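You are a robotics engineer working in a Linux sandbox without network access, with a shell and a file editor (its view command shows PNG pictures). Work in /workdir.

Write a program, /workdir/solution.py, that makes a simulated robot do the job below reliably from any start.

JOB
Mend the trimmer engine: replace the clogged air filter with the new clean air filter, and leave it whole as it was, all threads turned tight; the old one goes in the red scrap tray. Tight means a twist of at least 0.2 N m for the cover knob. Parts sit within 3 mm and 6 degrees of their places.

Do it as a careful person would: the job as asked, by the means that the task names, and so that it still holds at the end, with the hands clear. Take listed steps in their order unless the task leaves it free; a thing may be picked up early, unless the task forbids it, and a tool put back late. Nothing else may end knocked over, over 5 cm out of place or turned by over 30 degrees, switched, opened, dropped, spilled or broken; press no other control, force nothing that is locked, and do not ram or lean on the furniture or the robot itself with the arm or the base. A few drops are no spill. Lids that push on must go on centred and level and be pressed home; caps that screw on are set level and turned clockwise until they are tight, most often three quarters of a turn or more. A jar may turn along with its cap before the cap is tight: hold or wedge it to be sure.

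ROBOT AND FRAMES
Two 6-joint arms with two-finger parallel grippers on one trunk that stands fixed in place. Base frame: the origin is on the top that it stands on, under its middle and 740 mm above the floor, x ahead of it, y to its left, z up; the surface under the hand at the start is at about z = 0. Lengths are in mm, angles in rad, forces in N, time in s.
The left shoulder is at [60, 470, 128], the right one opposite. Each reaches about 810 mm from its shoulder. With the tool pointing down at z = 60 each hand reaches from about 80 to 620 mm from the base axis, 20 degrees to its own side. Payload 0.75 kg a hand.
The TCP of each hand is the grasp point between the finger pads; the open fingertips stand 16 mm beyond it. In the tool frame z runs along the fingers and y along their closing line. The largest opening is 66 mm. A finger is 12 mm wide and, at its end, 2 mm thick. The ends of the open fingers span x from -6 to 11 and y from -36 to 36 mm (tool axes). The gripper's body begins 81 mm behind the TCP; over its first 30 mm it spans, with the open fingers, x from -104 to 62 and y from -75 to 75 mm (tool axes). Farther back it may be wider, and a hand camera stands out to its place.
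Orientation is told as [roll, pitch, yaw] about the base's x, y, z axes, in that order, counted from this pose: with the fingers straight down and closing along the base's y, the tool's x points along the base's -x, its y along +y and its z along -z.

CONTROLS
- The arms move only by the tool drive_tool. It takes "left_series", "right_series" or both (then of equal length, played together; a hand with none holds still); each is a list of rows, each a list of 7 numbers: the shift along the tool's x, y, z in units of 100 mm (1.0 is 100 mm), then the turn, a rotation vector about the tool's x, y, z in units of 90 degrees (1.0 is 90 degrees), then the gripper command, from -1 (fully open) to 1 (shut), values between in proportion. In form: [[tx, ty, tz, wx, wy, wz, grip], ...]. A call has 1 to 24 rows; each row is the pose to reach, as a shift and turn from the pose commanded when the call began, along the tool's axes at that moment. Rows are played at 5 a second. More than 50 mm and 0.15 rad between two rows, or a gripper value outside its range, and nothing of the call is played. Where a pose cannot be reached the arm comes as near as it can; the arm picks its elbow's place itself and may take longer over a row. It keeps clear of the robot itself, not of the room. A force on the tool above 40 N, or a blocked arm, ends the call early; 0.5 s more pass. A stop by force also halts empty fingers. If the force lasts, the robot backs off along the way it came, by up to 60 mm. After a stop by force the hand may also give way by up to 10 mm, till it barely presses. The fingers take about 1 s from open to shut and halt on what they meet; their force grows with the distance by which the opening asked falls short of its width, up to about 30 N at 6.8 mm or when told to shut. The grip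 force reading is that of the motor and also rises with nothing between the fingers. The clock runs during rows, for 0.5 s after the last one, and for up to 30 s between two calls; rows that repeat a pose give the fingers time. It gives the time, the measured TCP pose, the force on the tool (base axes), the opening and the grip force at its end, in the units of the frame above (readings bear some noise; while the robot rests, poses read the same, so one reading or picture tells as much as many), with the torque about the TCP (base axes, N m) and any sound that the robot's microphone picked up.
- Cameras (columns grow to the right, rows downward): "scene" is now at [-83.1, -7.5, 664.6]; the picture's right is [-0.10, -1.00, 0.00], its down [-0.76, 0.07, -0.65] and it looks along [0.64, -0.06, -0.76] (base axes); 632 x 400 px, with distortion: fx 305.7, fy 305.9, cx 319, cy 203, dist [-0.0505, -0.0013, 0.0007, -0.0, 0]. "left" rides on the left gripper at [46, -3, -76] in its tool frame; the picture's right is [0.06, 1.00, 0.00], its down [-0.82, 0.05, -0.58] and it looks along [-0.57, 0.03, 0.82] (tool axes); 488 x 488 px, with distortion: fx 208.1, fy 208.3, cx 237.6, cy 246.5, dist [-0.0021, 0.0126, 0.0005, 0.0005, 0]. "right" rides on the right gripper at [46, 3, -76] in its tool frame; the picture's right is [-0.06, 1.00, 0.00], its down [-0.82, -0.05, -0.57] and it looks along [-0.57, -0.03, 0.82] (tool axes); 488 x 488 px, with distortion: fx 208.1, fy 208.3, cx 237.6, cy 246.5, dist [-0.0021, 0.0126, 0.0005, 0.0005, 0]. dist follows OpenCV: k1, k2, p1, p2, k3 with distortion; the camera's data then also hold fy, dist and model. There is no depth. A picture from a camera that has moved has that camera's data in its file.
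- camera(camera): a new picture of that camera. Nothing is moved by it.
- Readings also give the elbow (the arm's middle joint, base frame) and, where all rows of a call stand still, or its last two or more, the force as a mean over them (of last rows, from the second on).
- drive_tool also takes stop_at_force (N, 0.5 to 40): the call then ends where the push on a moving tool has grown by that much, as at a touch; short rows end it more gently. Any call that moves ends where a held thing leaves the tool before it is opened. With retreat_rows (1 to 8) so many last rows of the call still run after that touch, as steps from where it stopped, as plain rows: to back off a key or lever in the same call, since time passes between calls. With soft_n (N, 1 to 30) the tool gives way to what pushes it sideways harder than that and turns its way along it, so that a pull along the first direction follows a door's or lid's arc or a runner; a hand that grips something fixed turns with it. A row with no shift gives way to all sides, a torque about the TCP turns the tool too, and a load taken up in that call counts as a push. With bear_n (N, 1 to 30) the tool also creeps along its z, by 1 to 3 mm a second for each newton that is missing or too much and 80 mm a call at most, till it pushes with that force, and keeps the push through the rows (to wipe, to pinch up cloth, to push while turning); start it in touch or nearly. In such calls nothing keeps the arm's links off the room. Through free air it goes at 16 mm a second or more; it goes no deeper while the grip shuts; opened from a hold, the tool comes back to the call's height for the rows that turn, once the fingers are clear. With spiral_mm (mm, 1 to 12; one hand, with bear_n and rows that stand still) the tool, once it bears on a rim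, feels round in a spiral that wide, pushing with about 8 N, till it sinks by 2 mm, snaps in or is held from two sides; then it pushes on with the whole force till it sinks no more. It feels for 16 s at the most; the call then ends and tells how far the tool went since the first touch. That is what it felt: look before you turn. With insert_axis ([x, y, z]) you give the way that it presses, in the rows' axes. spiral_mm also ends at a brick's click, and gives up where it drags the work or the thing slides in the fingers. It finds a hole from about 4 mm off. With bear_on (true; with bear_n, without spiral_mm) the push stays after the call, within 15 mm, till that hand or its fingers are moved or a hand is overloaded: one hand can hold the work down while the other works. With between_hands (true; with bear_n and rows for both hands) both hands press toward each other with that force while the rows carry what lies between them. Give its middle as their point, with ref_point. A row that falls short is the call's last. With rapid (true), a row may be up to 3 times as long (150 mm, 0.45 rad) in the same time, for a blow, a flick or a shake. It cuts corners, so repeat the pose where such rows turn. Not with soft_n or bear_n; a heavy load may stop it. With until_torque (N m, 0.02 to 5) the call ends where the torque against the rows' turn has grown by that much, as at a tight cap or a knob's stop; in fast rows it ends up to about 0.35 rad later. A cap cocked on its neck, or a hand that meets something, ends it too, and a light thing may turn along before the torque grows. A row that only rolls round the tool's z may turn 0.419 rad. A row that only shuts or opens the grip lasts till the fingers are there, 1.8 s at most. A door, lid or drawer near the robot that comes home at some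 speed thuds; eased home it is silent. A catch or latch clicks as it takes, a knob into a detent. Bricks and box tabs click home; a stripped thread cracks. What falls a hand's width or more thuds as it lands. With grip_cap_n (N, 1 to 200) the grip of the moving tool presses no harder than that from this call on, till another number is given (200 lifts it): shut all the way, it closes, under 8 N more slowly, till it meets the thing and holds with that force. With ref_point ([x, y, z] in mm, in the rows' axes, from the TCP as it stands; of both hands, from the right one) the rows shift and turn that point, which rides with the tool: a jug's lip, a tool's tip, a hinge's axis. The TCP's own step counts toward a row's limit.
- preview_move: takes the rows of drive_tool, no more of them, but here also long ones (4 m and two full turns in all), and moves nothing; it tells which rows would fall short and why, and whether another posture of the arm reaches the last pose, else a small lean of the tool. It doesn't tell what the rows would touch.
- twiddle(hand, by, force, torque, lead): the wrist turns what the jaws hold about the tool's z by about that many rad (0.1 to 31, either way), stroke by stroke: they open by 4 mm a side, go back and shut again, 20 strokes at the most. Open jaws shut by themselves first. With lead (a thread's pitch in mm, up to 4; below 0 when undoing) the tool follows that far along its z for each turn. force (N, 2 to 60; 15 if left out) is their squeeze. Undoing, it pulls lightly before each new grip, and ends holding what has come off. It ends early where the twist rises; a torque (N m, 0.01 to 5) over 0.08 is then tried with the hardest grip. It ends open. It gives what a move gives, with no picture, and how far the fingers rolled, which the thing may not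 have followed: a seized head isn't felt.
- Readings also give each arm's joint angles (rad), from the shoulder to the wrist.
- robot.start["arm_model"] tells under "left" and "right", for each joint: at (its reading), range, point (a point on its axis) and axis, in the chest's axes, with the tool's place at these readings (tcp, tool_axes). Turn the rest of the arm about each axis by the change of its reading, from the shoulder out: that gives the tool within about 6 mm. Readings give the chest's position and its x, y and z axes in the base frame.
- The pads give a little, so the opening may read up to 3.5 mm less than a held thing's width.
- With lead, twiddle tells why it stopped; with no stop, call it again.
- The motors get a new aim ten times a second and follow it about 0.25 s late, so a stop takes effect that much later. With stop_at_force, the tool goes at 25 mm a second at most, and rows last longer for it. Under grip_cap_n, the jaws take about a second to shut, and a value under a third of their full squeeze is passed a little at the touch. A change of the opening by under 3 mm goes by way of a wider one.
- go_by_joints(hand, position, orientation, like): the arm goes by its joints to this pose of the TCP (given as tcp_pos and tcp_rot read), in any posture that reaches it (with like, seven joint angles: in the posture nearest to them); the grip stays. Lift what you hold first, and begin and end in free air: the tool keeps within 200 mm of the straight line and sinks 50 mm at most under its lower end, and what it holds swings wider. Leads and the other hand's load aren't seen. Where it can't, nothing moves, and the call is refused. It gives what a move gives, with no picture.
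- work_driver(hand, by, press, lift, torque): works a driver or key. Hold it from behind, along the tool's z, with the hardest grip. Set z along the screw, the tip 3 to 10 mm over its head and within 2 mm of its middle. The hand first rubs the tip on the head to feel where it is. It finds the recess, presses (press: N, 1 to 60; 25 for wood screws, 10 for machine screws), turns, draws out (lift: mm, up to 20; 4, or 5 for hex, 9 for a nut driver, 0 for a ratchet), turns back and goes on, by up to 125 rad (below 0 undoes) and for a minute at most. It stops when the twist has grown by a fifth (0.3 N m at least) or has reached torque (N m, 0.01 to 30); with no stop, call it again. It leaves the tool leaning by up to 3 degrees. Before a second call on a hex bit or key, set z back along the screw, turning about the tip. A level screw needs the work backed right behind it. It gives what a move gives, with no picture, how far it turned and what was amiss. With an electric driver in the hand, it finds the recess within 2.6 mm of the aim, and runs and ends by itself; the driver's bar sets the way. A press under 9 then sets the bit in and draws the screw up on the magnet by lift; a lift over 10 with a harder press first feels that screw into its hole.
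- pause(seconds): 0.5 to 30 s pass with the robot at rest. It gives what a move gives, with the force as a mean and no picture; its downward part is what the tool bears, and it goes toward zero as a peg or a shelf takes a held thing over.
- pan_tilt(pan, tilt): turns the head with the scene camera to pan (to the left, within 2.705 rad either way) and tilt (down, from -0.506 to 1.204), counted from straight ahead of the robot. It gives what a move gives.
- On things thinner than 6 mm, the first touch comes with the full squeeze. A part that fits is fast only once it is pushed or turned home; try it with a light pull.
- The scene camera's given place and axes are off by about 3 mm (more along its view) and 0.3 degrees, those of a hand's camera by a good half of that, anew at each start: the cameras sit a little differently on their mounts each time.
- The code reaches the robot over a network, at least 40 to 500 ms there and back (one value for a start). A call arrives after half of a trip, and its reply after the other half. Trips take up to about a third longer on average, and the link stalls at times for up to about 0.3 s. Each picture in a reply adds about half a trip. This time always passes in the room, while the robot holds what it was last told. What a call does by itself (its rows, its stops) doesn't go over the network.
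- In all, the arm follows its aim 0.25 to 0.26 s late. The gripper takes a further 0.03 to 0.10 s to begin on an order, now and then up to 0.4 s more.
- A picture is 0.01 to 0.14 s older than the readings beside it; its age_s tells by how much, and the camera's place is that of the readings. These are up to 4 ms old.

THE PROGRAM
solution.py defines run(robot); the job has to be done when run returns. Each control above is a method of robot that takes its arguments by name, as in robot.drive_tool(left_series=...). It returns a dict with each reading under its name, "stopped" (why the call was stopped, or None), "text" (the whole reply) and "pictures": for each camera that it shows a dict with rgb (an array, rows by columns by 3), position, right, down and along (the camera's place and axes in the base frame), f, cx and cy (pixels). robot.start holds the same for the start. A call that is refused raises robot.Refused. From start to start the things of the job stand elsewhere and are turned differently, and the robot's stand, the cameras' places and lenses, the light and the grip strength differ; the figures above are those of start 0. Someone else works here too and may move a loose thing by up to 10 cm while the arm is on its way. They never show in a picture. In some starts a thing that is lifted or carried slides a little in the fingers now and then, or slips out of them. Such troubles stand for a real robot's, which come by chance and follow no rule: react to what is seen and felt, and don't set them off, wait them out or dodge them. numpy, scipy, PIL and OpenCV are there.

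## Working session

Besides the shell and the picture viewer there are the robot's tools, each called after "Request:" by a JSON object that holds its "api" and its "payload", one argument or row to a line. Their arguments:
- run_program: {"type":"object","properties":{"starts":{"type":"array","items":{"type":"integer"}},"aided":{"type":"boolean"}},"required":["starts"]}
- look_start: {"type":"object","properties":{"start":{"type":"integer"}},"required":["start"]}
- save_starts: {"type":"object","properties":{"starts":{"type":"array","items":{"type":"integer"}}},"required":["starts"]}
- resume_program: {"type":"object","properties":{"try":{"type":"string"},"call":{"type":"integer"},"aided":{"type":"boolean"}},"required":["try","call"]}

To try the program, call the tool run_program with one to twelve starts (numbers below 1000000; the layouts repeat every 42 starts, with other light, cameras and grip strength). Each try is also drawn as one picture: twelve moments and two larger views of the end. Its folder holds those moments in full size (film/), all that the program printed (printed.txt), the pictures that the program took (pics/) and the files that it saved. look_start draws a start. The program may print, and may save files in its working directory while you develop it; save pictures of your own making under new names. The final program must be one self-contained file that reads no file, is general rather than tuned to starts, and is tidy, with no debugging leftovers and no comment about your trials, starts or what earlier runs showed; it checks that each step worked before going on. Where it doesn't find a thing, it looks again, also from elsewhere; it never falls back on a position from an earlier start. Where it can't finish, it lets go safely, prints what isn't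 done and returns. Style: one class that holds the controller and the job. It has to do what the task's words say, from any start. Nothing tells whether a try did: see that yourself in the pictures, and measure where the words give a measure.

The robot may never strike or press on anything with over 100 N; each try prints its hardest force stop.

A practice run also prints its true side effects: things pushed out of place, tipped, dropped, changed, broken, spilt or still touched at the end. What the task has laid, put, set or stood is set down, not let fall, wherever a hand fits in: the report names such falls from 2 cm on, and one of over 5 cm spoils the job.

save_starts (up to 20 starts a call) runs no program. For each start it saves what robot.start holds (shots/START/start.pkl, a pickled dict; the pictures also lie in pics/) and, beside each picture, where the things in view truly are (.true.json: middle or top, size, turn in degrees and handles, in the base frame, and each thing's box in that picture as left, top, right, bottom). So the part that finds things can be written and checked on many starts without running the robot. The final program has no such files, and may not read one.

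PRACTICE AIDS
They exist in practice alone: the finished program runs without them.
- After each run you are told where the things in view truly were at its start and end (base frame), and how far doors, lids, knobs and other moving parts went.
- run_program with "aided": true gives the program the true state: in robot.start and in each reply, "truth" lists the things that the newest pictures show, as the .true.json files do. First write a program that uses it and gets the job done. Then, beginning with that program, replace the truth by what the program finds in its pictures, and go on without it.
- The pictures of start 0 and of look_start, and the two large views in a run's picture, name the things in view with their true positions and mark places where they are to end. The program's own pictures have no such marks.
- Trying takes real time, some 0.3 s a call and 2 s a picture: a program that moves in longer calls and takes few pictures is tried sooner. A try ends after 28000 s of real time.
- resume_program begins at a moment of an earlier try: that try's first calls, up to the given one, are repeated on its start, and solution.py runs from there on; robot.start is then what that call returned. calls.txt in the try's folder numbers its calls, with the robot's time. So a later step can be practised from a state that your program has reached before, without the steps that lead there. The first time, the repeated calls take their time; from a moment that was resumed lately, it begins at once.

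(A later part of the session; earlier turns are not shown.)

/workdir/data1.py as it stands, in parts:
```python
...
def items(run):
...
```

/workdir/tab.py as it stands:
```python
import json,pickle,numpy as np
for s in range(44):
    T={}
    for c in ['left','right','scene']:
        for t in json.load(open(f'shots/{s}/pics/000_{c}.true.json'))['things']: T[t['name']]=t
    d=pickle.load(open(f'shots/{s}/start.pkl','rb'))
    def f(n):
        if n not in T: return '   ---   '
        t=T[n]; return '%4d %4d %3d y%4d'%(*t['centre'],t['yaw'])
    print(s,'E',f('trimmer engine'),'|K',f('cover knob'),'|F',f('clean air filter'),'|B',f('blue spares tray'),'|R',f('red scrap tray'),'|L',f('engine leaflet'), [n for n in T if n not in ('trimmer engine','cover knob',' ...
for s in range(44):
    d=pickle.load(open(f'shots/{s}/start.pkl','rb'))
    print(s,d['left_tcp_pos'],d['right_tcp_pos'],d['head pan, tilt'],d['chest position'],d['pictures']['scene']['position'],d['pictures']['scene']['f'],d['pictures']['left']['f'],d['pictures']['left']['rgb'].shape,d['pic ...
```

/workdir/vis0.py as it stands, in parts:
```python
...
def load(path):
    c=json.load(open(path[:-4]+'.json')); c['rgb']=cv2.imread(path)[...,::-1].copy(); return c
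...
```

```bash
cd /workdir && python3 tab.py; cat dev.py | head -80; ls runs; ls runs/012*; cat mont.py
```

```text
0 E  261    4  99 y-102 |K  274   56 186 y-102 |F  385  313  15 y -69 |B  385  313   6 y -69 |R  259 -286   6 y -83 |L  529 -269 133 y -90 []
1 E  277   93  99 y -67 |K  257  142 186 y -67 |F  497  242  11 y  21 |B  345  345   6 y -77 |R  354 -212   6 y-120 |L    ---    []
2 E  178   41  99 y -74 |K  165   92 186 y -74 |F  407  223  11 y 127 |B  278  365   6 y -88 |R  251 -228   6 y -81 |L  510 -218 133 y -95 []
3 E  261   45  99 y -71 |K  246   96 186 y -71 |F  241  352  15 y  65 |B  262  326   6 y -96 |R  311 -262   6 y-107 |L  549 -316 133 y -85 []
4 E  323   33  99 y-116 |K  348   80 186 y-116 |F  354  305  15 y-148 |B  354  319   6 y-104 |R  340 -250   6 y-110 |L  563 -339 133 y -88 []
5 E  207   21  99 y -58 |K  180   67 186 y -58 |F  375  326  15 y -46 |B  394  334   6 y -93 |R  324 -268   6 y -68 |L  547 -302 133 y -91 []
6 E  241  -30  99 y -97 |K  249   22 186 y -97 |F  386  321  15 y -95 |B  386  321   6 y -95 |R  278 -266   6 y -78 |L  519 -203 133 y -90 []
7 E  256   10  99 y-131 |K  293   48 186 y-131 |F  352  304  15 y  47 |B  376  289   6 y-102 |R  248 -259   6 y -98 |L  530 -239 133 y -87 []
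8 E  251   36  99 y -50 |K  218   77 186 y -50 |F  210  244  11 y  85 |B  406  382   6 y-100 |R  283 -227   6 y -76 |L  548 -241 133 y -99 []
9 E  217   38  99 y -64 |K  195   86 186 y -64 |F  324  217  11 y  94 |B  259  389   6 y -95 |R  200 -215   6 y-111 |L  494 -273 133 y -92 []
10 E  238   57  99 y -94 |K  244  109 186 y -94 |F  288  294  15 y-151 |B  299  316   6 y -56 |R  269 -266   6 y -74 |L  541 -248 133 y -89 []
11 E  227   85  99 y -63 |K  204  134 186 y -63 |F  279  371  15 y  18 |B  244  387   6 y -90 |R  331 -236   6 y-122 |L    ---    []
12 E  333  101  99 y -38 |K  292  135 186 y -38 |F  306  302  15 y -84 |B  333  353   6 y -84 |R  213 -195   6 y -71 |L  502 -273 133 y -85 []
13 E  307   38  99 y-157 |K  356   57 186 y-157 |F  319  258  15 y 115 |B  297  274   6 y-118 |R  287 -257   6 y-103 |L  540 -335 133 y -85 []
14 E  157    5  99 y -93 |K  162   57 186 y -93 |F  318   88  11 y  52 |B  330  244   6 y -79 |R  205 -291   6 y -72 |L  512 -353 133 y -96 []
15 E  293   14  99 y -77 |K  283   66 186 y -77 |F  236  206  11 y -67 |B  269  329   6 y -65 |R  326 -237   6 y-115 |L  567 -322 133 y -90 []
16 E  175  -18  99 y -78 |K  166   34 186 y -78 |F  252  244  15 y-172 |B  288  254   6 y -67 |R  221 -319   6 y -71 |L  488 -344 133 y -88 []
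17 E  198   32  99 y-104 |K  213   83 186 y-104 |F  377  159  11 y  56 |B  352  335   6 y -96 |R  332 -211   6 y -82 |L  607 -271 133 y -86 []
18 E  300   24  99 y -92 |K  304   77 186 y -92 |F  296  204  11 y -19 |B  332  375   6 y -58 |R  261 -247   6 y -78 |L  525 -271 133 y -92 []
19 E  215   10  99 y-131 |K  251   49 186 y-131 |F  341  345  15 y-143 |B  333  312   6 y -64 |R  266 -266   6 y -90 |L  556 -205 133 y -97 []
20 E  213   52  99 y-105 |K  229  103 186 y-105 |F  293  329  15 y  40 |B  312  339   6 y -77 |R  271 -208   6 y-103 |L  537 -272 133 y -95 []
21 E  237   38  99 y-101 |K  250   89 186 y-101 |F  387  335  15 y  56 |B  408  332   6 y -81 |R  315 -233   6 y -76 |L  560 -283 133 y -95 []
22 E  258   32  99 y -82 |K  253   85 186 y -82 |F  247  302  15 y -90 |B  287  292   6 y -56 |R  221 -227   6 y-101 |L  506 -288 133 y -93 []
23 E  208    9  99 y -84 |K  204   62 186 y -84 |F  396  310  15 y-149 |B  373  323   6 y-126 |R  318 -243   6 y -76 |L  555 -313 133 y -94 []
24 E  183   78  99 y -94 |K  189  130 186 y -94 |F  280  304  15 y-163 |B  247  316   6 y -85 |R  228 -178   6 y-102 |L  506 -283 133 y -85 []
25 E  158   -6  99 y -90 |K  159   47 186 y -90 |F  302  153  11 y-111 |B  280  319   6 y -73 |R  215 -233   6 y -98 |L  491 -242 133 y -83 []
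26 E  247  -39  99 y-102 |K  260   13 186 y-102 |F  280  211  15 y -58 |B  279  251   6 y -56 |R  199 -314   6 y -61 |L  489 -275 133 y -84 []
27 E  181   54  99 y -72 |K  167  105 186 y -72 |F  256  319  15 y -24 |B  275  349   6 y -78 |R  200 -244   6 y-113 |L  484 -249 133 y -93 []
28 E  236   81  99 y -85 |K  233  134 186 y -85 |F  347  336  15 y -71 |B  347  336   6 y -71 |R  206 -181   6 y -86 |L  529 -224 133 y -91 []
29 E  199   57  99 y-102 |K  212  108 186 y-102 |F  349  286  15 y-126 |B  326  312   6 y -82 |R  272 -299   6 y -83 |L  518 -328 133 y -94 []
30 E  211   48  99 y-133 |K  248   86 186 y-133 |F  251  363  15 y 100 |B  270  338   6 y -73 |R  274 -265   6 y -97 |L  566 -286 133 y -95 []
31 E  202  -35  99 y -56 |K  174   10 186 y -56 |F  393  -71  11 y 176 |B  285  263   6 y -75 |R  266 -345   6 y-114 |L  541 -366 133 y -97 ['blue t-shirt']
32 E  219   37  99 y -49 |K  186   79 186 y -49 |F  333  274  15 y  82 |B  323  296   6 y-103 |R  317 -220   6 y-104 |L  556 -248 133 y -90 []
33 E  270   -7  99 y -63 |K  248   41 186 y -63 |F  250  271  15 y 128 |B  245  300   6 y-106 |R  260 -269   6 y-100 |L  477 -390 133 y -89 []
34 E  263  -13  99 y-115 |K  287   35 186 y-115 |F  257  303  15 y-148 |B  237  288   6 y-126 |R  276 -344   6 y-109 |L  509 -288 133 y -87 []
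35 E  319  -42  99 y-141 |K  362  -11 186 y-141 |F  388  213  15 y -40 |B  368  214   6 y -58 |R  278 -359   6 y -74 |L  543 -420 133 y -96 ['blue t-shirt']
36 E  328   16  99 y -69 |K  310   67 186 y -69 |F  166   42  11 y 176 |B  320  278   6 y -63 |R  281 -298   6 y -82 |L  509 -379 133 y -89 []
37 E  213   32  99 y -61 |K  189   79 186 y -61 |F  315  390  15 y -90 |B  331  367   6 y -80 |R  303 -234   6 y -70 |L  562 -198 133 y -92 []
38 E  242   27  99 y-147 |K  287   54 186 y-147 |F  354  270  15 y  36 |B  334  290   6 y -80 |R  324 -210   6 y-102 |L  543 -246 133 y -88 []
39 E  235    9  99 y -76 |K  224   61 186 y -76 |F  380  349  15 y-177 |B  352  338   6 y-106 |R  243 -252   6 y -87 |L  553 -243 133 y -91 []
40 E  318  115  99 y -43 |K  281  153 186 y -43 |F  219  389  15 y  14 |B  245  368   6 y-111 |R    ---    |L  490 -278 133 y -90 []
41 E  325   47  99 y -90 |K  328  100 186 y -90 |F  176  187  11 y 172 |B  350  379   6 y -66 |R  220 -218   6 y -83 |L  525 -258 133 y -91 []
42 E  261    4  99 y-102 |K  274   56 186 y-102 |F  386  312  15 y -69 |B  386  312   6 y -69 |R  259 -286   6 y -83 |L  528 -269 133 y -90 []
43 E  277   93  99 y -67 |K  257  142 186 y -67 |F  497  242  11 y  21 |B  345  345   6 y -77 |R  354 -212   6 y-120 |L    ---    []
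0 [305.8, 177.1, 323.0] [278.4, -77.0, 322.5] [-0.098, 0.867] [0.1, -0.0, 128.2] [-83.1  -7.5 664.6] 305.7 208.1 (488, 488, 3) (400, 632, 3) [60.0, 470.0, 0.0]
1 [285.9, 209.2, 355.3] [300.7, -470.1, 325.3] [-0.185, 0.939] [0.1, -0.1, 128.0] [-87.9 -13.5 659.2] 293.7 208.1 (488, 488, 3) (400, 632, 3) [60.0, 470.0, 0.0]
2 [304.2, 180.8, 323.2] [300.6, -469.7, 325.0] [0.073, 1.117] [0.0, -0.2, 128.0] [-98.2   4.5 647.1] 352.5 208.1 (488, 488, 3) (400, 632, 3) [60.0, 470.0, 0.0]
3 [315.3, 274.4, 323.8] [300.7, -469.6, 325.0] [-0.016, 0.881] [-0.1, -0.1, 127.9] [-83.5  -1.2 663.4] 307.5 208.1 (488, 488, 3) (400, 632, 3) [60.0, 470.0, 0.0]
4 [291.6, 200.0, 323.3] [270.4, -101.0, 322.6] [-0.145, 0.894] [0.0, -0.0, 128.0] [-84.4 -11.1 661.8] 350.7 208.1 (488, 488, 3) (400, 632, 3) [60.0, 470.0, 0.0]
5 [308.1, 174.0, 323.0] [300.8, -470.0, 325.2] [0.086, 1.101] [0.1, 0.1, 128.0] [-97.1   5.4 648.1] 299.2 208.1 (488, 488, 3) (400, 632, 3) [60.0, 470.0, 0.0]
6 [271.2, 98.9, 323.2] [273.8, -92.5, 322.8] [-0.079, 1.019] [-0.2, 0.0, 128.1] [-91.8  -5.4 653.5] 285.6 208.1 (488, 488, 3) (400, 632, 3) [60.0, 470.0, 0.0]
7 [310.6, 168.8, 323.0] [300.6, -470.6, 325.0] [0.072, 0.92] [0.0, -0.0, 127.8] [-85.8   5.3 660.6] 359.3 208.1 (488, 488, 3) (400, 632, 3) [60.0, 470.0, 0.0]
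8 [299.8, 187.9, 323.8] [279.5, -73.6, 322.3] [-0.079, 1.012] [-0.1, 0.0, 128.2] [-91.3  -5.5 654. ] 283.8 208.1 (488, 488, 3) (400, 632, 3) [60.0, 470.0, 0.0]
9 [304.0, 180.9, 323.3] [300.6, -469.7, 325.0] [-0.143, 1.138] [0.1, 0.2, 127.9] [-100.2   -8.6  645.7] 280.3 208.1 (488, 488, 3) (400, 632, 3) [60.0, 470.0, 0.0]
10 [296.8, 193.1, 323.8] [300.7, -470.4, 324.9] [0.005, 1.058] [-0.0, -0.2, 127.9] [-9.410e+01  4.000e-01  6.509e+02] 329.1 208.1 (488, 488, 3) (400, 632, 3) [60.0, 470.0, 0.0]
11 [306.8, 342.1, 324.2] [300.8, -469.6, 325.1] [-0.059, 1.052] [0.1, 0.1, 128.0] [-93.8  -3.9 651.2] 352.7 208.1 (488, 488, 3) (400, 632, 3) [60.0, 470.0, 0.0]
12 [309.5, 282.0, 324.2] [300.3, -470.4, 325.0] [0.08, 0.899] [-0.1, -0.1, 128.0] [-84.6   6.  662.2] 293.5 208.1 (488, 488, 3) (400, 632, 3) [60.0, 470.0, 0.0]
13 [262.1, 121.3, 323.0] [270.9, -99.1, 322.5] [-0.161, 0.981] [-0.1, 0.1, 128.1] [-90.1 -11.4 656.1] 298.3 208.1 (488, 488, 3) (400, 632, 3) [60.0, 470.0, 0.0]
14 [271.4, 98.6, 322.5] [260.3, -124.7, 323.1] [-0.19, 1.119] [0.1, 0.1, 128.0] [-99.3 -11.7 647. ] 334.5 208.1 (488, 488, 3) (400, 632, 3) [60.0, 470.0, 0.0]
15 [256.2, 134.6, 323.2] [300.4, -469.6, 325.4] [-0.002, 0.977] [0.1, -0.1, 128.1] [-8.850e+01 -1.000e-01  6.556e+02] 287.1 208.1 (488, 488, 3) (400, 632, 3) [60.0, 470.0, 0.0]
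16 [268.6, 107.0, 322.5] [259.0, -126.3, 323.0] [0.11, 1.045] [0.0, 0.1, 127.9] [-93.6   7.2 651.6] 295.5 208.1 (488, 488, 3) (400, 632, 3) [60.0, 470.0, 0.0]
17 [257.4, 131.3, 322.9] [278.7, -75.3, 322.8] [0.176, 1.119] [-0.1, -0.1, 128.1] [-99.1  10.8 647. ] 321.8 208.1 (488, 488, 3) (400, 632, 3) [60.0, 470.0, 0.0]
18 [264.7, 115.1, 323.2] [266.7, -110.4, 322.7] [0.003, 0.981] [-0.1, -0.1, 128.0] [-8.910e+01  2.000e-01  6.562e+02] 339.0 208.1 (488, 488, 3) (400, 632, 3) [60.0, 470.0, 0.0]
19 [294.7, 195.6, 323.7] [300.7, -470.4, 325.3] [-0.072, 1.175] [0.0, 0.1, 128.2] [-102.4   -4.1  643.5] 319.3 208.1 (488, 488, 3) (400, 632, 3) [60.0, 470.0, 0.0]
20 [305.8, 285.9, 324.3] [300.5, -470.0, 325.0] [0.148, 1.105] [0.2, 0.1, 128.1] [-97.9   9.3 647.8] 343.9 208.1 (488, 488, 3) (400, 632, 3) [60.0, 470.0, 0.0]
21 [278.8, 217.8, 323.8] [300.7, -470.1, 325.2] [-0.12, 1.136] [0.2, -0.1, 128.1] [-99.9  -7.3 645.9] 333.7 208.1 (488, 488, 3) (400, 632, 3) [60.0, 470.0, 0.0]
22 [270.5, 228.3, 324.0] [300.6, -469.6, 324.9] [0.037, 1.103] [-0.1, 0.0, 128.0] [-97.1   2.2 647.9] 362.5 208.1 (488, 488, 3) (400, 632, 3) [60.0, 470.0, 0.0]
23 [306.7, 176.5, 323.2] [271.3, -98.5, 322.7] [0.033, 1.061] [0.0, 0.2, 128.1] [-94.3   2.1 650.7] 309.6 208.1 (488, 488, 3) (400, 632, 3) [60.0, 470.0, 0.0]
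24 [328.1, 378.4, 324.2] [300.7, -470.0, 324.9] [0.03, 1.086] [0.0, 0.2, 128.2] [-96.    1.9 649. ] 350.6 208.1 (488, 488, 3) (400, 632, 3) [60.0, 470.0, 0.0]
25 [258.0, 130.1, 323.4] [266.0, -112.7, 323.0] [-0.311, 1.201] [0.1, 0.2, 128.2] [-106.8  -17.1  642.2] 339.9 208.1 (488, 488, 3) (400, 632, 3) [60.0, 470.0, 0.0]
26 [267.8, 108.9, 322.9] [254.0, -137.6, 323.0] [-0.387, 1.049] [-0.1, -0.2, 128.1] [-98.3 -25.2 651.5] 289.9 208.1 (488, 488, 3) (400, 632, 3) [60.0, 470.0, 0.0]
27 [302.6, 289.3, 323.7] [300.4, -470.6, 325.2] [-0.119, 0.979] [0.0, -0.0, 128.1] [-89.6  -8.3 656.2] 298.0 208.1 (488, 488, 3) (400, 632, 3) [60.0, 470.0, 0.0]
28 [309.2, 354.8, 324.2] [300.7, -470.1, 325.0] [-0.035, 1.012] [-0.1, 0.0, 127.9] [-91.1  -2.4 653.9] 348.3 208.1 (488, 488, 3) (400, 632, 3) [60.0, 470.0, 0.0]
29 [287.0, 207.3, 354.2] [300.8, -470.6, 325.4] [0.14, 0.944] [0.0, -0.0, 128.2] [-87.6  10.1 658.7] 289.9 208.1 (488, 488, 3) (400, 632, 3) [60.0, 470.0, 0.0]
30 [289.3, 203.3, 323.9] [300.5, -470.0, 325.2] [-0.087, 0.946] [-0.0, 0.1, 128.0] [-87.4  -6.3 658.6] 319.1 208.1 (488, 488, 3) (400, 632, 3) [60.0, 470.0, 0.0]
31 [300.9, 469.9, 324.4] [269.5, -229.4, 324.4] [0.009, 0.988] [-0.0, -0.1, 128.0] [-8.960e+01  6.000e-01  6.556e+02] 282.2 208.1 (488, 488, 3) (400, 632, 3) [60.0, 470.0, 0.0]
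32 [287.7, 206.3, 323.3] [300.5, -470.1, 325.1] [-0.199, 0.941] [-0.2, -0.0, 128.0] [-88.2 -14.5 659. ] 282.2 208.1 (488, 488, 3) (400, 632, 3) [60.0, 470.0, 0.0]
33 [254.0, 137.5, 322.9] [272.9, -94.4, 322.6] [-0.056, 0.979] [0.0, -0.0, 128.0] [-89.1  -4.  656.2] 299.1 208.1 (488, 488, 3) (400, 632, 3) [60.0, 470.0, 0.0]
34 [271.6, 96.4, 322.8] [254.7, -135.6, 323.1] [0.026, 0.995] [0.1, -0.1, 127.8] [-90.1   1.8 655.1] 290.8 208.1 (488, 488, 3) (400, 632, 3) [60.0, 470.0, 0.0]
35 [300.3, 469.9, 325.2] [301.4, -184.7, 323.8] [-0.337, 1.019] [-0.1, 0.1, 128.2] [-95.4 -22.6 653.5] 303.3 208.1 (488, 488, 3) (400, 632, 3) [60.0, 470.0, 0.0]
36 [272.2, 97.1, 322.5] [255.5, -134.6, 323.0] [-0.283, 0.941] [-0.2, -0.0, 128.0] [-89.7 -20.4 659. ] 340.4 208.1 (488, 488, 3) (400, 632, 3) [60.0, 470.0, 0.0]
37 [285.9, 208.0, 323.7] [300.7, -470.5, 325.0] [-0.059, 0.998] [0.1, 0.0, 128.0] [-90.3  -4.2 654.9] 361.6 208.1 (488, 488, 3) (400, 632, 3) [60.0, 470.0, 0.0]
38 [294.5, 196.3, 323.5] [300.7, -469.7, 325.1] [-0.031, 0.972] [-0.0, 0.2, 128.0] [-88.7  -2.1 656.7] 350.7 208.1 (488, 488, 3) (400, 632, 3) [60.0, 470.0, 0.0]
39 [281.2, 214.6, 323.9] [276.7, -83.2, 322.3] [0.028, 1.03] [-0.1, -0.2, 127.9] [-92.3   1.9 652.7] 334.0 208.1 (488, 488, 3) (400, 632, 3) [60.0, 470.0, 0.0]
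40 [287.5, 305.0, 362.5] [300.6, -470.3, 324.8] [0.391, 1.026] [-0.1, -0.0, 128.0] [-97.1  25.8 652.9] 317.0 208.1 (488, 488, 3) (400, 632, 3) [60.0, 470.0, 0.0]
41 [281.2, 214.1, 323.6] [300.6, -470.0, 325.2] [0.155, 0.874] [-0.1, 0.1, 128.1] [-84.1  11.9 663.9] 314.5 208.1 (488, 488, 3) (400, 632, 3) [60.0, 470.0, 0.0]
42 [258.6, 127.7, 323.1] [276.5, -83.4, 322.8] [0.044, 0.885] [-0.1, 0.1, 127.8] [-83.8   3.4 663.2] 324.0 208.1 (488, 488, 3) (400, 632, 3) [60.0, 470.0, 0.0]
43 [315.7, 275.2, 324.2] [300.8, -470.2, 325.2] [0.237, 0.965] [-0.0, 0.1, 127.9] [-90.2  16.9 657.2] 330.9 208.1 (488, 488, 3) (400, 632, 3) [60.0, 470.0, 0.0]
from vis1 import *; import pickle,glob,json
from mont import mont
R0=np.diag([-1.,1.,-1.])
def rpy(r,p,y): return Rotation.from_euler('xyz',[r,p,y]).as_matrix()@R0
def draw(c,shape,T,s=2,mask=None,im=None):
    if im is None: im=cv2.resize(c['rgb'][...,::-1],None,fx=s,fy=s,interpolation=cv2.INTER_CUBIC)
    i,X,uv,n=sight(c,shape,T,mask)
    if len(i)==0: return im
    off,g=steps_across(c['rgb'].astype(np.float32),uv,n,3,shape[0][i,10]==3)
    good=((np.abs(off)<1)&(g>6)).any(1)
    for p,k in zip(uv,good): cv2.circle(im,tuple(((p+.5)*s*8-4).astype(int)),int(8*1.3),(0,200,0) if k else (255,0,255),-1,cv2.LINE_AA,3)
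    return im
def mount(side):
    s=1 if side=='left' else -1
    return pose(Rotation.from_matrix(np.array([[0.0597*s,0.9982,0],[-.8167,.0489*s,-.575],[-.574,.0344*s,.8181]]).T).as_matrix(),(46.4,-2.9*s,-76.5))
def bundle(V,build,par,prior,sigs=(3,3,2,2,2,1.3,1.3,1.3,.9,.9,.7,.7,.7),pcov=None):
    keys=list(par); P0=dict(par); par=dict(par); pr=np.array([prior.get(k,4) for k in keys])
    for sg in sigs:
        S=np.diag(1/pr**2); b=-S@np.array([par[k]-P0[k] for k in keys]); keep=[]; Ms={}
        for c in V:
            if c['state'] not in Ms: Ms[c['state']]=[build(par,c['state'])]+[build({**par,k:par[k]+.002},c['state']) for k in keys]
            sh=Ms[c['state']][0]; T=c['T']; eye=inverse(T)[:3,3]
            i,X,uv,n=sight(c,sh,T,c['mask']); off,g=steps_across(c['rgb'].astype(np.float32),uv,n,int(2*sg+2),sh[0][i,10]==3)
            J=np.stack([np.sum((project(c,carry(T@nudge(e),X))-uv)*n,1)/e.max() for e in np.diag([.1]*3+[1e-3]*3)],1)
            Jp=np.stack([np.sum((project(c,carry(T,outline(m[0][i],eye)[0]))-uv)*n,1)/.002 if len(m[0])==len(sh[0]) else np.zeros(len(i)) for m in Ms[c['state']][1:]],1)
            w0=g**2/(g**2+10**2); w=w0*np.exp(-off**2/(2*sg*sg)); w/=w.sum(1,keepdims=True)+.15; ws=w.sum(1)[:,None]; r=(w*off).sum(1)
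            A=J.T@(J*ws); jr=J.T@r
            if 'cov' in c: Pi=np.linalg.inv(c['cov']); A=A+Pi; jr=jr-Pi@twist_of(inverse(c['T0'])@T)
            else: A=A+np.diag([.01]*3+[400]*3)
            Bm=J.T@(Jp*ws); Ai=np.linalg.inv(A)
            S=S+Jp.T@(Jp*ws)-Bm.T@Ai@Bm; b=b+Jp.T@r-Bm.T@Ai@jr; keep.append((Ai,Bm,jr)); c['s']=(w0*np.exp(-off**2/2)).max(1).mean()
        d=np.linalg.solve(S,b)*1.25
        for k,x in zip(keys,d): par[k]+=x
        for c,(Ai,Bm,jr) in zip(V,keep): c['T']=c['T']@nudge(Ai@(jr*1.25-Bm@d))
    sd=np.sqrt(np.diag(np.linalg.inv(S)))
    print(' '.join(f'{k}={par[k]:.1f}({s:.1f})' for k,s in zip(keys,sd))); print('support',np.mean([c['s'] for c in V]).round(3),np.sort([c['s'] for c in V])[:8].round(2))
    return {k:float(v) for k,v in par.items()}
002_start1
005_start0
006_start0
007_start0
008_start0
009_start0
010_start0
011_start6
012_start10
012_start20
012_start28
012_start39
runs/012_start10:
calls.txt
film
film.png
log.pkl
pics
printed.txt
solution.py

runs/012_start20:
calls.txt
film
film.png
log.pkl
pics
printed.txt
solution.py

runs/012_start28:
calls.txt
film
film.png
log.pkl
pics
printed.txt
solution.py

runs/012_start39:
calls.txt
film
film.png
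log.pkl
pics
printed.txt
solution.py
import sys,cv2,numpy as np
def mont(files,cols,scale=1.0,labels=None,crop=None):
    ims=[]
    for i,f in enumerate(files):
        im=cv2.imread(f) if isinstance(f,str) else f
        if crop: im=im[crop[1]:crop[3],crop[0]:crop[2]]
        im=cv2.resize(im,None,fx=scale,fy=scale,interpolation=cv2.INTER_AREA if scale<1 else cv2.INTER_CUBIC)
        if labels: cv2.putText(im,str(labels[i]),(4,16),0,0.55,(255,0,255),2)
        ims.append(im)
    h=max(i.shape[0] for i in ims); w=max(i.shape[1] for i in ims)
    rows=(len(ims)+cols-1)//cols
    out=np.zeros((rows*h,cols*w,3),np.uint8)
    for i,im in enumerate(ims): out[i//cols*h:i//cols*h+im.shape[0],i%cols*w:i%cols*w+im.shape[1]]=im
    return out
if __name__=='__main__':
    out,cols,scale=sys.argv[1],int(sys.argv[2]),float(sys.argv[3])
    fs=sys.argv[4:]
    cv2.imwrite(out,mont(fs,cols,scale,[f.split('/')[-1][:-4] for f in fs]))
```

```bash
cd /workdir && cat exp3.py; cat runs/009*/printed.txt | cut -c1-220 | head -120; python3 -c "
import pickle
d=pickle.load(open('shots/6/start.pkl','rb'))
print(d.keys()); print(d['arm_model']); print({k:(v if k!='rgb' else v.shape) for k,v in d['pictures']['left'].items()})
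"
```

```text
def run(robot):
    b=B(robot)
    T={t['name']:t for t in robot.start['truth']}
    E=np.array(T['trimmer engine']['centre']); E[2]=0; yaw=np.radians(T['cover knob']['yaw']+90)
    try:
        b.go('right',[200,-450,325],rpy(0,0,0))
        b.go('left',[250,400,325],rpy(0,0,0))
        b.call('pan_tilt',pan=0,tilt=1.0); b.pic('scene',())
        for a,r,z,side in ((0,0,300,0),(0,50,260,0),(0,-40,250,0),(0,0,240,40),(-0.6,60,260,0),(-1.2,90,260,0),(-1.57,120,230,0),(-1.57,30,260,0),(-2.2,70,260,0),(-2.9,40,270,0),(-1.2,0,300,0),(0,20,260,-30),(0.7,0,270,0),(1.5,-40,280,0)):
            d=np.array([np.cos(a+yaw),np.sin(a+yaw),0]); n=np.array([-d[1],d[0],0])
            b.go('left',E-d*r+n*side+[0,0,z],rpy(0,0,yaw+a)); b.pic('left',())
        b.go('left',[250,200,325],rpy(0,0,0))
        b.go('left',[250,400,325],rpy(0,0,0))
        b.go('right',[250,-200,325],rpy(0,0,0))
        for a,r,z,side in ((0,0,260,-50),(0,60,250,-50),(0.8,80,260,0),(1.57,70,270,0),(1.57,130,250,0),(2.4,70,270,0)):
            d=np.array([np.cos(a+yaw),np.sin(a+yaw),0]); n=np.array([-d[1],d[0],0])
            b.go('right',E-d*r+n*side+[0,0,z],rpy(0,0,yaw+a)); b.pic('right',())
    finally:
        b.save()
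   truth [('engine', [263.0, 16.0, 99.0], -101.0, 0), ('r knob', [271.0, 60.0, 231.0], -119.0, 1)]
 go left [263.   58.  242.3] err [ 0.2 -1.8  1.8] [-0.32 -0.33 -0.86] F [0.8, -3.7, 3.0] None t 138.2
   truth [('engine', [263.0, 16.0, 99.0], -101.0, 0), ('r knob', [275.0, 63.0, 229.0], -82.0, 1)]
 go left [179.  231.  242.3] err [ 1.3 -2.6 -0.7] [ 0.01 -0.03  0.51] F [2.3, -7.2, 2.9] None t 140.8
 go left [179.  231.   62.3] err [-1.5  2.   4.1] [-0.47 -0.2   0.06] F [-0.4, -1.4, 3.8] None t 142.8
 go left [179.  231.   62.3] err [-1.1  2.1 -1.9] [0.14 0.13 0.05] F [-1.1, 2.1, 2.4] None t 143.8
   truth [('engine', [263.0, 16.0, 99.0], -101.0, 0), ('r knob', [189.0, 242.0, 46.0], -84.0, 1)]
 go left [179.  231.   37.3] err [ 1.5 -2.   1.7] [-0.23 -0.06  0.17] F [0.8, -1.6, 3.4] None t 145.3
   truth [('engine', [263.0, 16.0, 99.0], -101.0, 0), ('r knob', [191.0, 237.0, 25.0], -84.0, 1)]
>>  t 147.6 p [181.3, 227.5, 23.5] F [1.1, -1.7, 0.0] M [-0.22, -0.09, 0.02] w 30.7 20.7 q7 0.869 stopped in row 1 (left hand): the force on the tool changed by as much as was asked; the commanded pose now lies on the ro
   truth [('engine', [263.0, 16.0, 99.0], -101.0, 0), ('r knob', [191.0, 235.0, 10.0], -84.0, 0)]
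>>  t 149.2 p [180.3, 229.1, 23.5] F [0.6, -2.1, -0.6] M [-0.22, -0.09, 0.04] w 52.8 0.0 q7 0.869  
   truth [('engine', [263.0, 16.0, 99.0], -101.0, 0), ('r knob', [191.0, 236.0, 10.0], -84.0, 0)]
   truth [('engine', [263.0, 16.0, 99.0], -101.0, 0), ('r knob', [191.0, 236.0, 10.0], -84.0, 0)]
 go left [179.  231.  252.3] err [-0.6 -0.3 -0.2] [ 0.24  0.   -0.3 ] F [0.7, -1.0, -3.2] None t 153.6
 go left [263.   58.  232.3] err [0.9 2.2 9.1] [-0.73 -0.4   0.18] F [-5.5, 9.9, -5.9] None t 155.8
 go left [263.   58.  232.3] err [ 0.6 -1.4  1.6] [-0.1   0.04  0.11] F [-3.0, 6.8, -4.1] None t 156.8
   truth [('engine', [263.0, 16.0, 99.0], -101.0, 0), ('r knob', [191.0, 236.0, 10.0], -84.0, 0)]
 go left [263.   58.  207.3] err [ 1.1 -1.7 -6.4] [0.56 0.25 0.21] F [4.7, -10.0, 4.0] None t 158.3
 go left [263.   58.  207.3] err [ 0.  -0.7 -3.4] [ 0.31  0.11 -0.07] F [5.8, -12.1, 4.1] None t 159.3
   truth [('engine', [263.0, 16.0, 99.0], -101.0, 0), ('r knob', [191.0, 236.0, 10.0], -84.0, 0)]
 go left [263.   58.  186.3] err [-0.4 -0.4  0.9] [ 0.25  0.06 -0.24] F [5.2, -12.9, 3.1] None t 160.8
 go left [263.   58.  186.3] err [-0.4 -0.2 -0.9] [ 0.09  0.14 -0.18] F [5.6, -12.5, 2.4] None t 161.8
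   truth [('engine', [263.0, 16.0, 99.0], -101.0, 0), ('r knob', [191.0, 236.0, 10.0], -84.0, 0)]
>>  t 163.9 p [263.0, 58.9, 185.9] F [1.0, -3.4, -0.1] M [-0.21, -0.05, 0.0] w 39.0 23.5 q7 0.955  
   truth [('engine', [263.0, 16.0, 99.0], -101.0, 0), ('r knob', [191.0, 236.0, 10.0], -84.0, 0)]
>>  t 165.4 p [261.9, 60.5, 190.6] F [-0.7, 0.6, -5.3] M [-0.19, -0.08, -0.03] w 39.0 23.2 q7 0.955  
   truth [('engine', [263.0, 16.0, 99.0], -101.0, 0), ('filter', [385.0, 313.0, 15.0], -69.0, 0), (' cover', [274.0, 68.0, 162.0], -101.0, 1)]
>>  t 166.8 p [261.6, 61.1, 203.9] F [-0.3, -1.9, -5.1] M [-0.17, -0.13, 0.0] w 39.0 22.9 q7 0.955  
   truth [('engine', [263.0, 16.0, 99.0], -101.0, 0), ('filter', [385.0, 313.0, 15.0], -69.0, 0), (' cover', [273.0, 69.0, 176.0], -101.0, 1)]
>>  t 168.3 p [261.9, 63.2, 230.1] F [-0.2, -0.5, -5.0] M [-0.16, -0.06, -0.01] w 39.0 23.2 q7 0.958  
   truth [('engine', [263.0, 16.0, 99.0], -101.0, 0), ('filter', [385.0, 313.0, 15.0], -69.0, 0), (' cover', [274.0, 71.0, 202.0], -100.0, 1)]
   truth [('engine', [263.0, 16.0, 99.0], -101.0, 0), ('filter', [385.0, 313.0, 15.0], -69.0, 0), (' cover', [274.0, 71.0, 202.0], -100.0, 1), ('filter', [274.0, 67.0, 149.0], -101.0, 0)]
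dict_keys(['stopped', 'text', 'time', 'left_tcp_pos', 'left_tcp_rot', 'left_wrist_force', 'left_moment', 'left_width', 'left_gripper_force', 'left_joint angles', 'left_elbow', 'right_tcp_pos', 'right_tcp_rot', 'right_wrist_force', 'right_moment', 'right_width', 'right_gripper_force', 'right_joint angles', 'right_elbow', 'chest position', 'chest axes', 'head pan, tilt', 'pictures', 'arm_model'])
{'left': {'at': [1.05261, 0.36285, 0.0, 0.73915, 0.0014, 2.05443, 1.04894], 'range': [[-3.05433, 3.05433], [-1.81514, 1.22173], [0.0, 0.0], [0.03491, 3.10669], [-3.05433, 3.05433], [-1.8326, 2.19911], [-3.05433, 3.05433]], 'point': [[60.0, 470.0, -48.0], [60.0, 470.0, 0.0], [60.0, 470.0, 0.0], [140.3, 329.1, 259.4], [228.7, 174.1, 349.7], [272.9, 96.6, 394.9], [272.0, 97.9, 290.1]], 'axis': [[0.0, 0.0, -1.0], [0.8687, 0.4953, 0.0], [0.0, 0.0, 0.0], [0.8687, 0.4953, 0.0], [-0.4419, 0.7751, -0.4517], [0.8691, 0.4947, -0.0013], [0.0086, -0.0124, 0.9999]], 'slides': [False, False, False, False, False, False, False], 'tcp': [271.2, 99.1, 195.1], 'tool_axes': [[-1.0, 0.0035, 0.0078], [0.0036, 0.9999, 0.0124], [-0.0078, 0.0124, -0.9999]]}, 'right': {'at': [1.0554, 0.40247, 0.0, 0.67597, 0.00105, 2.07799, 1.05051], 'range': [[-3.05433, 3.05433], [-1.81514, 1.22173], [0.0, 0.0], [0.03491, 3.10669], [-3.05433, 3.05433], [-1.8326, 2.19911], [-3.05433, 3.05433]], 'point': [[60.0, -470.0, -48.0], [60.0, -470.0, 0.0], [60.0, -470.0, 0.0], [144.9, -320.1, 252.7], [231.8, -166.7, 347.3], [275.3, -90.1, 394.6], [274.4, -91.4, 289.8]], 'axis': [[0.0, 0.0, 1.0], [-0.8701, 0.4929, 0.0], [0.0, 0.0, 0.0], [-0.8701, 0.4929, 0.0], [0.4344, 0.7667, 0.4727], [-0.8703, 0.4925, 0.001], [-0.0082, -0.0125, -0.9999]], 'slides': [False, False, False, False, False, False, False], 'tcp': [273.7, -92.6, 194.8], 'tool_axes':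 [[-1.0, -0.0045, 0.0074], [-0.0046, 0.9999, -0.0124], [-0.0074, -0.0125, -0.9999]]}}
{'position': array([225. ,  95.6, 400.3]), 'right': array([-0.0559,  0.9983,  0.0132]), 'down': array([0.821 , 0.0383, 0.5697]), 'along': array([ 0.5682,  0.0427, -0.8218]), 'f': 208.1, 'cx': 237.6, 'cy': 246.5, 'fy': 208.3, 'dist': array([-0.0021,  0.0126,  0.0005,  0.0005,  0.    ]), 'model': 'radial', 'age_s': 0.029, 'rgb': (488, 488, 3)}
```

```bash
cd /workdir && ls runs/009_start0/pics runs/009_start0/film runs/011_start6/pics | head -100; cat runs/011_start6/solution.py | sed -n '45,200p'; cat runs/011_start6/printed.txt | cut -c1-250 | head -70; cat an13.py; grep -n "def fit_mount" -A14 model1.py
```

```text
runs/009_start0/film:
00_72s.png
01_78s.png
02_91s.png
03_97s.png
04_103s.png
05_116s.png
06_124s.png
07_138s.png
08_146s.png
09_154s.png
10_169s.png
11_169s.png

runs/009_start0/pics:
115_left.json
115_left.png
121_left.json
121_left.png
124_left.json
124_left.png
128_left.json
128_left.png
130_left.json
130_left.png
133_left.json
133_left.png
135_left.json
135_left.png
137_left.json
137_left.png
142_left.json
142_left.png
145_left.json
145_left.png
149_left.json
149_left.png
151_left.json
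151_left.png
153_left.json
153_left.png
155_left.json
155_left.png
157_left.json
157_left.png
158_scene.json
158_scene.png

runs/011_start6/pics:
000_left.json
000_left.png
000_right.json
000_right.png
000_scene.json
000_scene.png
005_scene.json
005_scene.png
007_left.json
007_left.png
010_left.json
010_left.png
012_left.json
012_left.png
014_left.json
014_left.png
017_left.json
017_left.png
019_left.json
019_left.png
021_left.json
021_left.png
024_left.json
024_left.png
026_left.json
026_left.png
029_left.json
029_left.png
031_left.json
031_left.png
033_left.json
033_left.png
036_left.json
036_left.png
    E=np.array(T['trimmer engine']['centre']); E[2]=0; yaw=np.radians(T['cover knob']['yaw']+90)
    try:
        b.go('right',[200,-450,325],rpy(0,0,0))
        b.go('left',[250,400,325],rpy(0,0,0))
        b.call('pan_tilt',pan=0,tilt=1.0); b.pic('scene',())
        for a,r,z,side in ((0,0,300,0),(0,50,260,0),(0,-40,250,0),(0,0,240,40),(-0.6,60,260,0),(-1.2,90,260,0),(-1.57,120,230,0),(-1.57,30,260,0),(-2.2,70,260,0),(-2.9,40,270,0),(-1.2,0,300,0),(0,20,260,-30),(0.7,0,270,0),(1.5,-40,280,0)):
            d=np.array([np.cos(a+yaw),np.sin(a+yaw),0]); n=np.array([-d[1],d[0],0])
            b.go('left',E-d*r+n*side+[0,0,z],rpy(0,0,yaw+a)); b.pic('left',())
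        b.go('left',[250,200,325],rpy(0,0,0))
        b.go('left',[250,400,325],rpy(0,0,0))
        b.go('right',[250,-200,325],rpy(0,0,0))
        for a,r,z,side in ((0,0,260,-50),(0,60,250,-50),(0.8,80,260,0),(1.57,70,270,0),(1.57,130,250,0),(2.4,70,270,0)):
            d=np.array([np.cos(a+yaw),np.sin(a+yaw),0]); n=np.array([-d[1],d[0],0])
            b.go('right',E-d*r+n*side+[0,0,z],rpy(0,0,yaw+a)); b.pic('right',())
    finally:
        b.save()
 go right [ 200 -450  325] err [-0.9 -0.5  1.3] [ 0.69 -0.11  0.  ] F [4.1, 1.3, 4.1] None t 3.3
 go left [250 400 325] err [ 1.2 -0.2 -0.1] [-0.52 -0.11 -0.  ] F [5.7, -2.3, 4.3] None t 6.4
   truth []
 go left [241. -30. 300.] err [ 0.7 58.4  0.5] [ 0.19 -0.31  0.58] F [-1.5, 3.5, -2.0] None t 12.1
   truth []
 go left [191.4 -23.9 260. ] err [10.1 14.2  8.3] [ 0.36 -0.33  0.3 ] F [-0.4, 3.2, 0.4] None t 14.2
   truth []
 go left [280.7 -34.9 250. ] err [-77.2  24.9  18. ] [ 0.25 -0.32  0.47] F [-0.1, 1.5, 1.0] None t 15.8
   truth []
 go left [245.9   9.7 240. ] err [  4.6  -3.2 -12.2] [1.08 0.39 0.52] F [8.4, -18.6, 6.7] None t 17.9
   truth []
 go left [196.    9.7 260. ] err [-1.1 -0.4  0.1] [-0.39 -0.19 -0.11] F [5.3, -16.3, 6.1] None t 20.5
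   truth []
 go left [218.9  57.2 260. ] err [-1.2  0.2  0.9] [-0.22  0.18 -0.22] F [4.9, -13.3, 5.7] None t 23.0
   truth []
 go left [255.5  89.1 230. ] err [0.8 0.5 0.4] [0.26 0.2  0.01] F [5.6, -12.2, 3.4] None t 25.2
   truth []
 go left [ 2.446e+02 -2.000e-01  2.600e+02] err [-1.5  5.7  8.7] [-0.85 -0.3  -0.45] F [-4.7, 11.8, -6.0] None t 27.5
   truth []
 go left [288.8  21.2 260. ] err [-0.4 -3.1  0.7] [-0.16 -0.01  0.35] F [-0.7, 1.9, 1.1] None t 30.2
   truth []
 go left [280.7 -25.2 270. ] err [  8.3  42.8 -10.4] [-2.100e-01  3.000e-02  3.886e+01] F [-1.2, 3.8, -0.6] None t 31.9
   truth []
 go left [241. -30. 300.] err [ 46.5  44.7 -48.9] [  0.46   0.63 -55.45] F [4.9, -8.7, 2.7] None t 33.5
   truth []
 go left [217.5 -57.3 260. ] err [62.9 70.1  1.7] [  -0.16   -0.61 -114.81] F [-1.1, 4.9, -1.2] None t 35.4
   truth []
 go left [241. -30. 270.] err [34.  40.9 -8.4] [   0.29   -0.48 -137.79] F [-1.3, 3.0, 0.2] None t 37.4
   truth []
Traceback (most recent call last):
  File "solution.py", line 52, in run
    b.go('left',E-d*r+n*side+[0,0,z],rpy(0,0,yaw+a)); b.pic('left',())
    ~~~~^^^^^^^^^^^^^^^^^^^^^^^^^^^^^^^^^^^^^^^^^^^^
  File "solution.py", line 27, in go
    out=s.rel(h,np.asarray(pt)-p,Rot.from_matrix(Rt@R.T).as_rotvec(),**k)
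  File "solution.py", line 23, in rel
    return s.call('drive_tool',**{h+'_series':rows},**k)
           ~~~~~~^^^^^^^^^^^^^^^^^^^^^^^^^^^^^^^^^^^^^^^
  File "solution.py", line 9, in call
    out=getattr(s.r,name)(**k)
Refused: the rows must be a list of 1 to 24 entries
from model2 import *; from kin import truth
W=[];X=[]
for s in range(44):
    c=pickle.load(open(f'shots/{s}/start.pkl','rb'))['pictures']['scene']; T=truth(s); c['state']=0; c['mask']=None; C=inverse(camera_pose(c))
    if 'engine leaflet' in T and s%2==0:
        t=T['engine leaflet']; d=dict(c); d['T0']=C@upright(*t['centre'][:2],0,np.radians(t['yaw']))@upright(0,-96.5,0); d['T']=d['T0']; d['cov']=np.diag([4,4,3,.005,.005,.01])**2; W.append(d)
    for n in('blue spares tray','red scrap tray'):
        if n in T and s%2: t=T[n]; d=dict(c); d['T0']=C@upright(*t['centre'][:2],0,np.radians(t['yaw'])); d['T']=d['T0']; d['cov']=np.diag([4,4,3,.005,.005,.01])**2; X.append(d)
lp=bundle(W,leaflet,LP,dict(L=10,b=10,c=10),sigs=(5,5,4,4,3,3,2,2,2,1.3,1.3,1,1,.7))
for c in pickle.load(open('V3b.pkl','rb')):
    if c['i'] in(30,31,32,33,37,39,40): t=truth(c['s0'])['blue spares tray']; c['T']=c['T0']=c['T']@inverse(c['E'])@upright(*t['centre'][:2],0,np.radians(t['yaw'])); c['cov']=np.diag([3,3,1,.005,.005,.02])**2; X.append(c)
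tp=bundle(X,tray,TP,{},sigs=(3,3,2,2,2,1.3,1.3,1,1,.7))
cv2.imwrite('v/a.png',mont([draw(c,leaflet(lp),c['T'],1.5)[:400,400:] for c in W[5:15:3]]+[draw(c,tray(tp),c['T'],1.12,c['mask'])[:400] for c in X[-9:-1:4]],3,1))
45:def fit_mount(c,side,w,par=None):
46-    T0=inverse(mount(side)); sh=fingers(par or FP,(w,side))
47-    return max((fit_edges(c,sh,T0,FCOV,start=T0@nudge(np.r_[np.array([-.57,0,.82])*k*3,0,0,0]),widths=(4,3,2,1.3,.8)) for k in range(-2,3)),key=lambda r:r[1])
```

View /workdir/runs/009_start0/film.png

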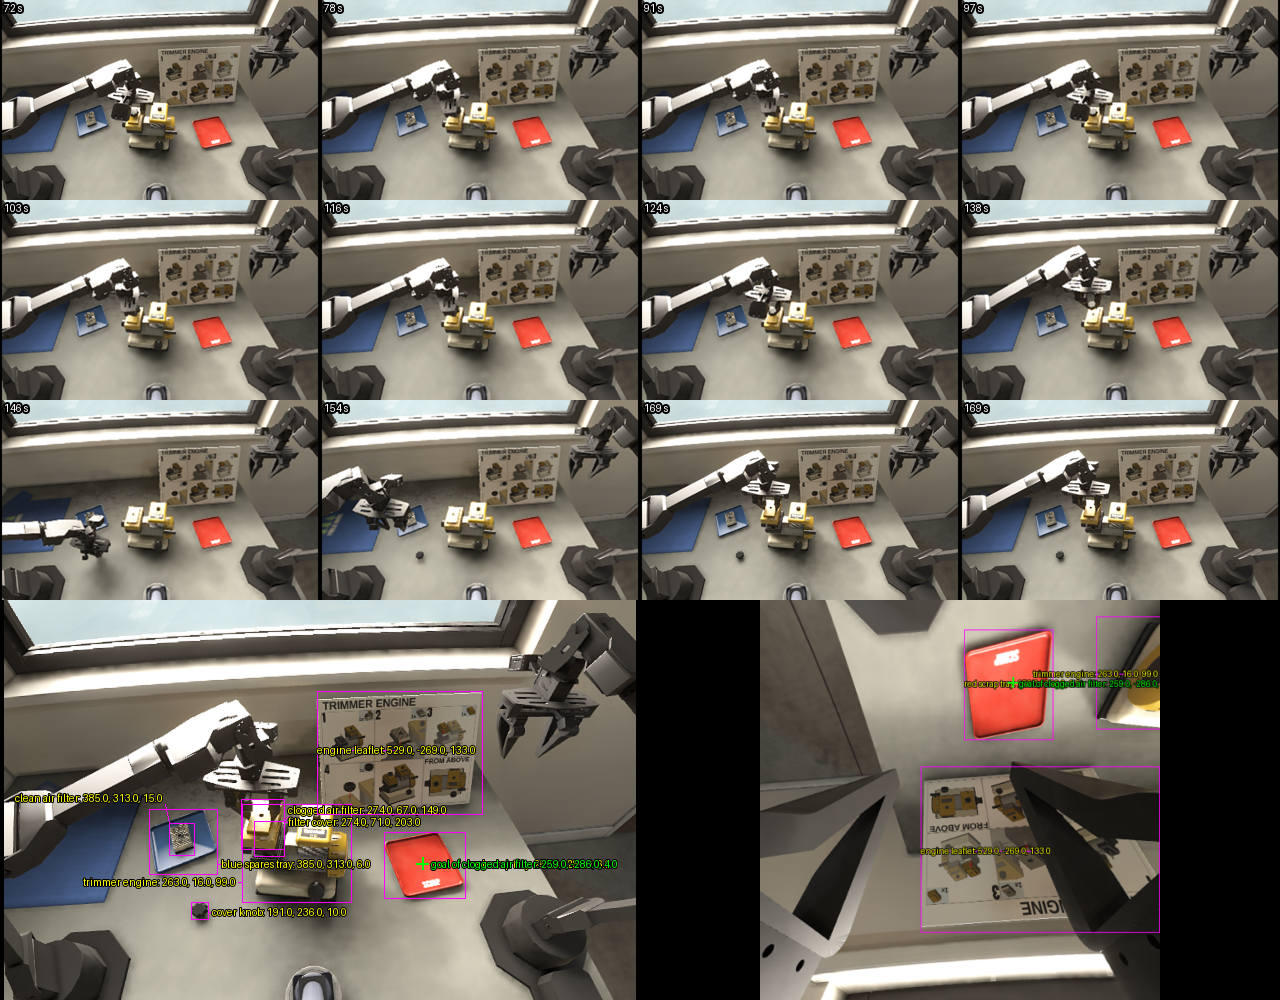

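```bash
cd /workdir && rm -f v/a.png; python3 mont.py v/a.png 4 0.75 runs/009_start0/pics/{115,124,135,137,142,145,151,157}_left.png; ls runs/010_start0/pics; sed -n '45,200p' runs/010_start0/solution.py; sed -n '45,200p' runs/008_start0/solution.py; cut -c1-200 runs/008_start0/printed.txt | head -60
```

```text
159_scene.json
159_scene.png
163_right.json
163_right.png
170_left.json
170_left.png
173_left.json
173_left.png
176_left.json
176_left.png
181_left.json
181_left.png
184_left.json
184_left.png
187_left.json
187_left.png
191_left.json
191_left.png
194_left.json
194_left.png
196_left.json
196_left.png
198_left.json
198_left.png
200_left.json
200_left.png
202_left.json
202_left.png
204_left.json
204_left.png
207_left.json
207_left.png
209_left.json
209_left.png
210_scene.json
210_scene.png
    d=np.array([11,9,-2.3]); W=Rot.from_rotvec(np.radians([4.6,-1.8,-4.0])).as_matrix()
    def go(p,y=yaw,**k): return b.go('left',np.asarray(p)-d,W.T@rpy(0,0,y),**k)
    N=('filter','trimmer')
    try:
        go(K+[0,0,330])
        b.go('right',[270,-130,290],rpy(0,0,np.pi/2)); b.go('right',[270,-90,250],rpy(0.5,0,0)@rpy(0,0,0).T@rpy(0,0,np.pi/2)); b.pic('right',())
        b.go('right',[270,-200,300],rpy(0,0,np.pi/2))
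        b.go('right',[300,-400,325],rpy(0,0,0))
        go([270,215,300]); go([270,215,75],it=2); b.pic(names=())
        b.show(b.rel('left',[0,0,-40],stop_at_force=6)); b.pic(names=N)
        b.show(b.rel('left',[0,0,0],grip=-1))
        b.rel('left',[0,0,40]); b.pic(names=N)
        go([270,215,240]); 
        go(K+[-40,0,220],it=2); b.pic(names=())
        go(K+[0,0,220],y=yaw-1.0,it=2); b.pic(names=())
        go(K+[0,0,220],it=2,grip=-0.8); b.pic(names=())
        go(K+[0,0,195],it=2); b.pic(names=())
        go(K+[0,0,164],it=2); b.pic(names=())
        b.show(b.rel('left',[0,0,0],grip=1,grip_cap_n=15)); b.pic(names=N)
        for z in (10,15,25):
            b.show(b.rel('left',W.T@[0,0,z])); b.pic(names=N)
        b.rel('left',[50,0,10]); b.pic(names=())
        b.rel('left',[-50,60,0]); b.pic(names=())
        b.rel('left',[50,30,0]); b.pic(names=())
        b.pic('scene',names=('filter','trimmer'))
    finally:
        b.save()
        b.show(b.rel('left',[-1,3,-1]))
        for i in range(6):
            b.rel('left',[0,0,0],grip=1,grip_cap_n=25)
            b.show(b.roll(-5)); b.pic()
            z=b.pose('left')[0][2]
            b.show(b.rel('left',[0,0,6]))
            if b.pose('left')[0][2]>z+1.5:
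                b.pic(); b.show(b.rel('left',[0,0,10])); b.pic(); break
            b.rel('left',[0,0,-5.2])
            b.rel('left',[0,0,0],grip=-0.4)
            b.roll(5)
    finally:
        b.save()
>>  t 73.3 p [260.3, 49.4, 199.7] F [6.2, -11.9, 4.5] M [0.23, 0.04, 0.05] w 46.6 0.1 q7 -2.239  
>>  t 78.3 p [262.1, 51.6, 199.5] F [3.3, -2.4, -0.7] M [0.16, 0.29, -0.09] w 30.7 22.6 q7 2.745  
   truth [('engine', [260.0, 11.0, 99.0], -101.0, 0), ('r knob', [272.0, 62.0, 190.0], -156.0, 0)]
>>  t 79.8 p [260.0, 53.7, 199.8] F [-3.7, 8.4, -15.4] M [-0.35, -0.05, 0.01] w 30.7 23.1 q7 2.761  
>>  t 90.3 p [263.4, 52.5, 201.8] F [3.8, -2.8, 0.9] M [0.15, 0.28, -0.07] w 30.6 22.6 q7 2.747  
   truth [('engine', [262.0, 13.0, 99.0], -101.0, 0), ('r knob', [273.0, 64.0, 191.0], 114.0, 0)]
>>  t 91.7 p [261.8, 54.3, 202.0] F [-3.9, 8.1, -14.3] M [-0.4, -0.04, 0.01] w 30.6 23.0 q7 2.759  
>>  t 102.4 p [265.2, 53.8, 203.7] F [1.9, 1.9, -8.0] M [0.04, 0.26, -0.06] w 30.7 22.8 q7 2.745  
   truth [('engine', [263.0, 14.0, 99.0], -101.0, 0), ('r knob', [275.0, 66.0, 191.0], 22.0, 0)]
>>  t 104.0 p [263.8, 55.1, 203.5] F [-3.2, 9.4, -17.1] M [-0.37, -0.15, 0.02] w 30.7 23.7 q7 2.761  
>>  t 114.6 p [263.7, 56.4, 204.5] F [-1.3, 5.9, -3.4] M [0.19, 0.38, -0.08] w 31.4 21.5 q7 2.749  
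   truth [('engine', [262.0, 16.0, 99.0], -101.0, 0), ('r knob', [274.0, 67.0, 192.0], -166.0, 0)]
>>  t 116.1 p [263.7, 56.4, 204.6] F [-3.2, 10.5, -16.2] M [-0.41, -0.06, -0.04] w 31.4 21.3 q7 2.751  
>>  t 127.0 p [264.1, 57.2, 206.9] F [-0.8, 3.9, -0.4] M [0.06, 0.01, 0.0] w 30.6 21.3 q7 2.754  
   truth [('engine', [263.0, 16.0, 99.0], -101.0, 0), ('r knob', [274.0, 67.0, 193.0], 21.0, 1)]
>>  t 128.4 p [263.0, 55.9, 213.4] F [-3.4, 9.8, -4.1] M [-0.07, -0.2, -0.01] w 30.6 21.1 q7 2.758  
   truth [('engine', [263.0, 16.0, 99.0], -101.0, 0), ('r knob', [273.0, 65.0, 200.0], 21.0, 1)]
>>  t 129.8 p [259.6, 54.1, 224.6] F [-5.6, 10.2, -4.6] M [-0.19, -0.17, -0.01] w 30.6 21.0 q7 2.761  
   truth [('engine', [263.0, 16.0, 99.0], -101.0, 0), ('r knob', [270.0, 63.0, 210.0], 21.0, 1)]
```

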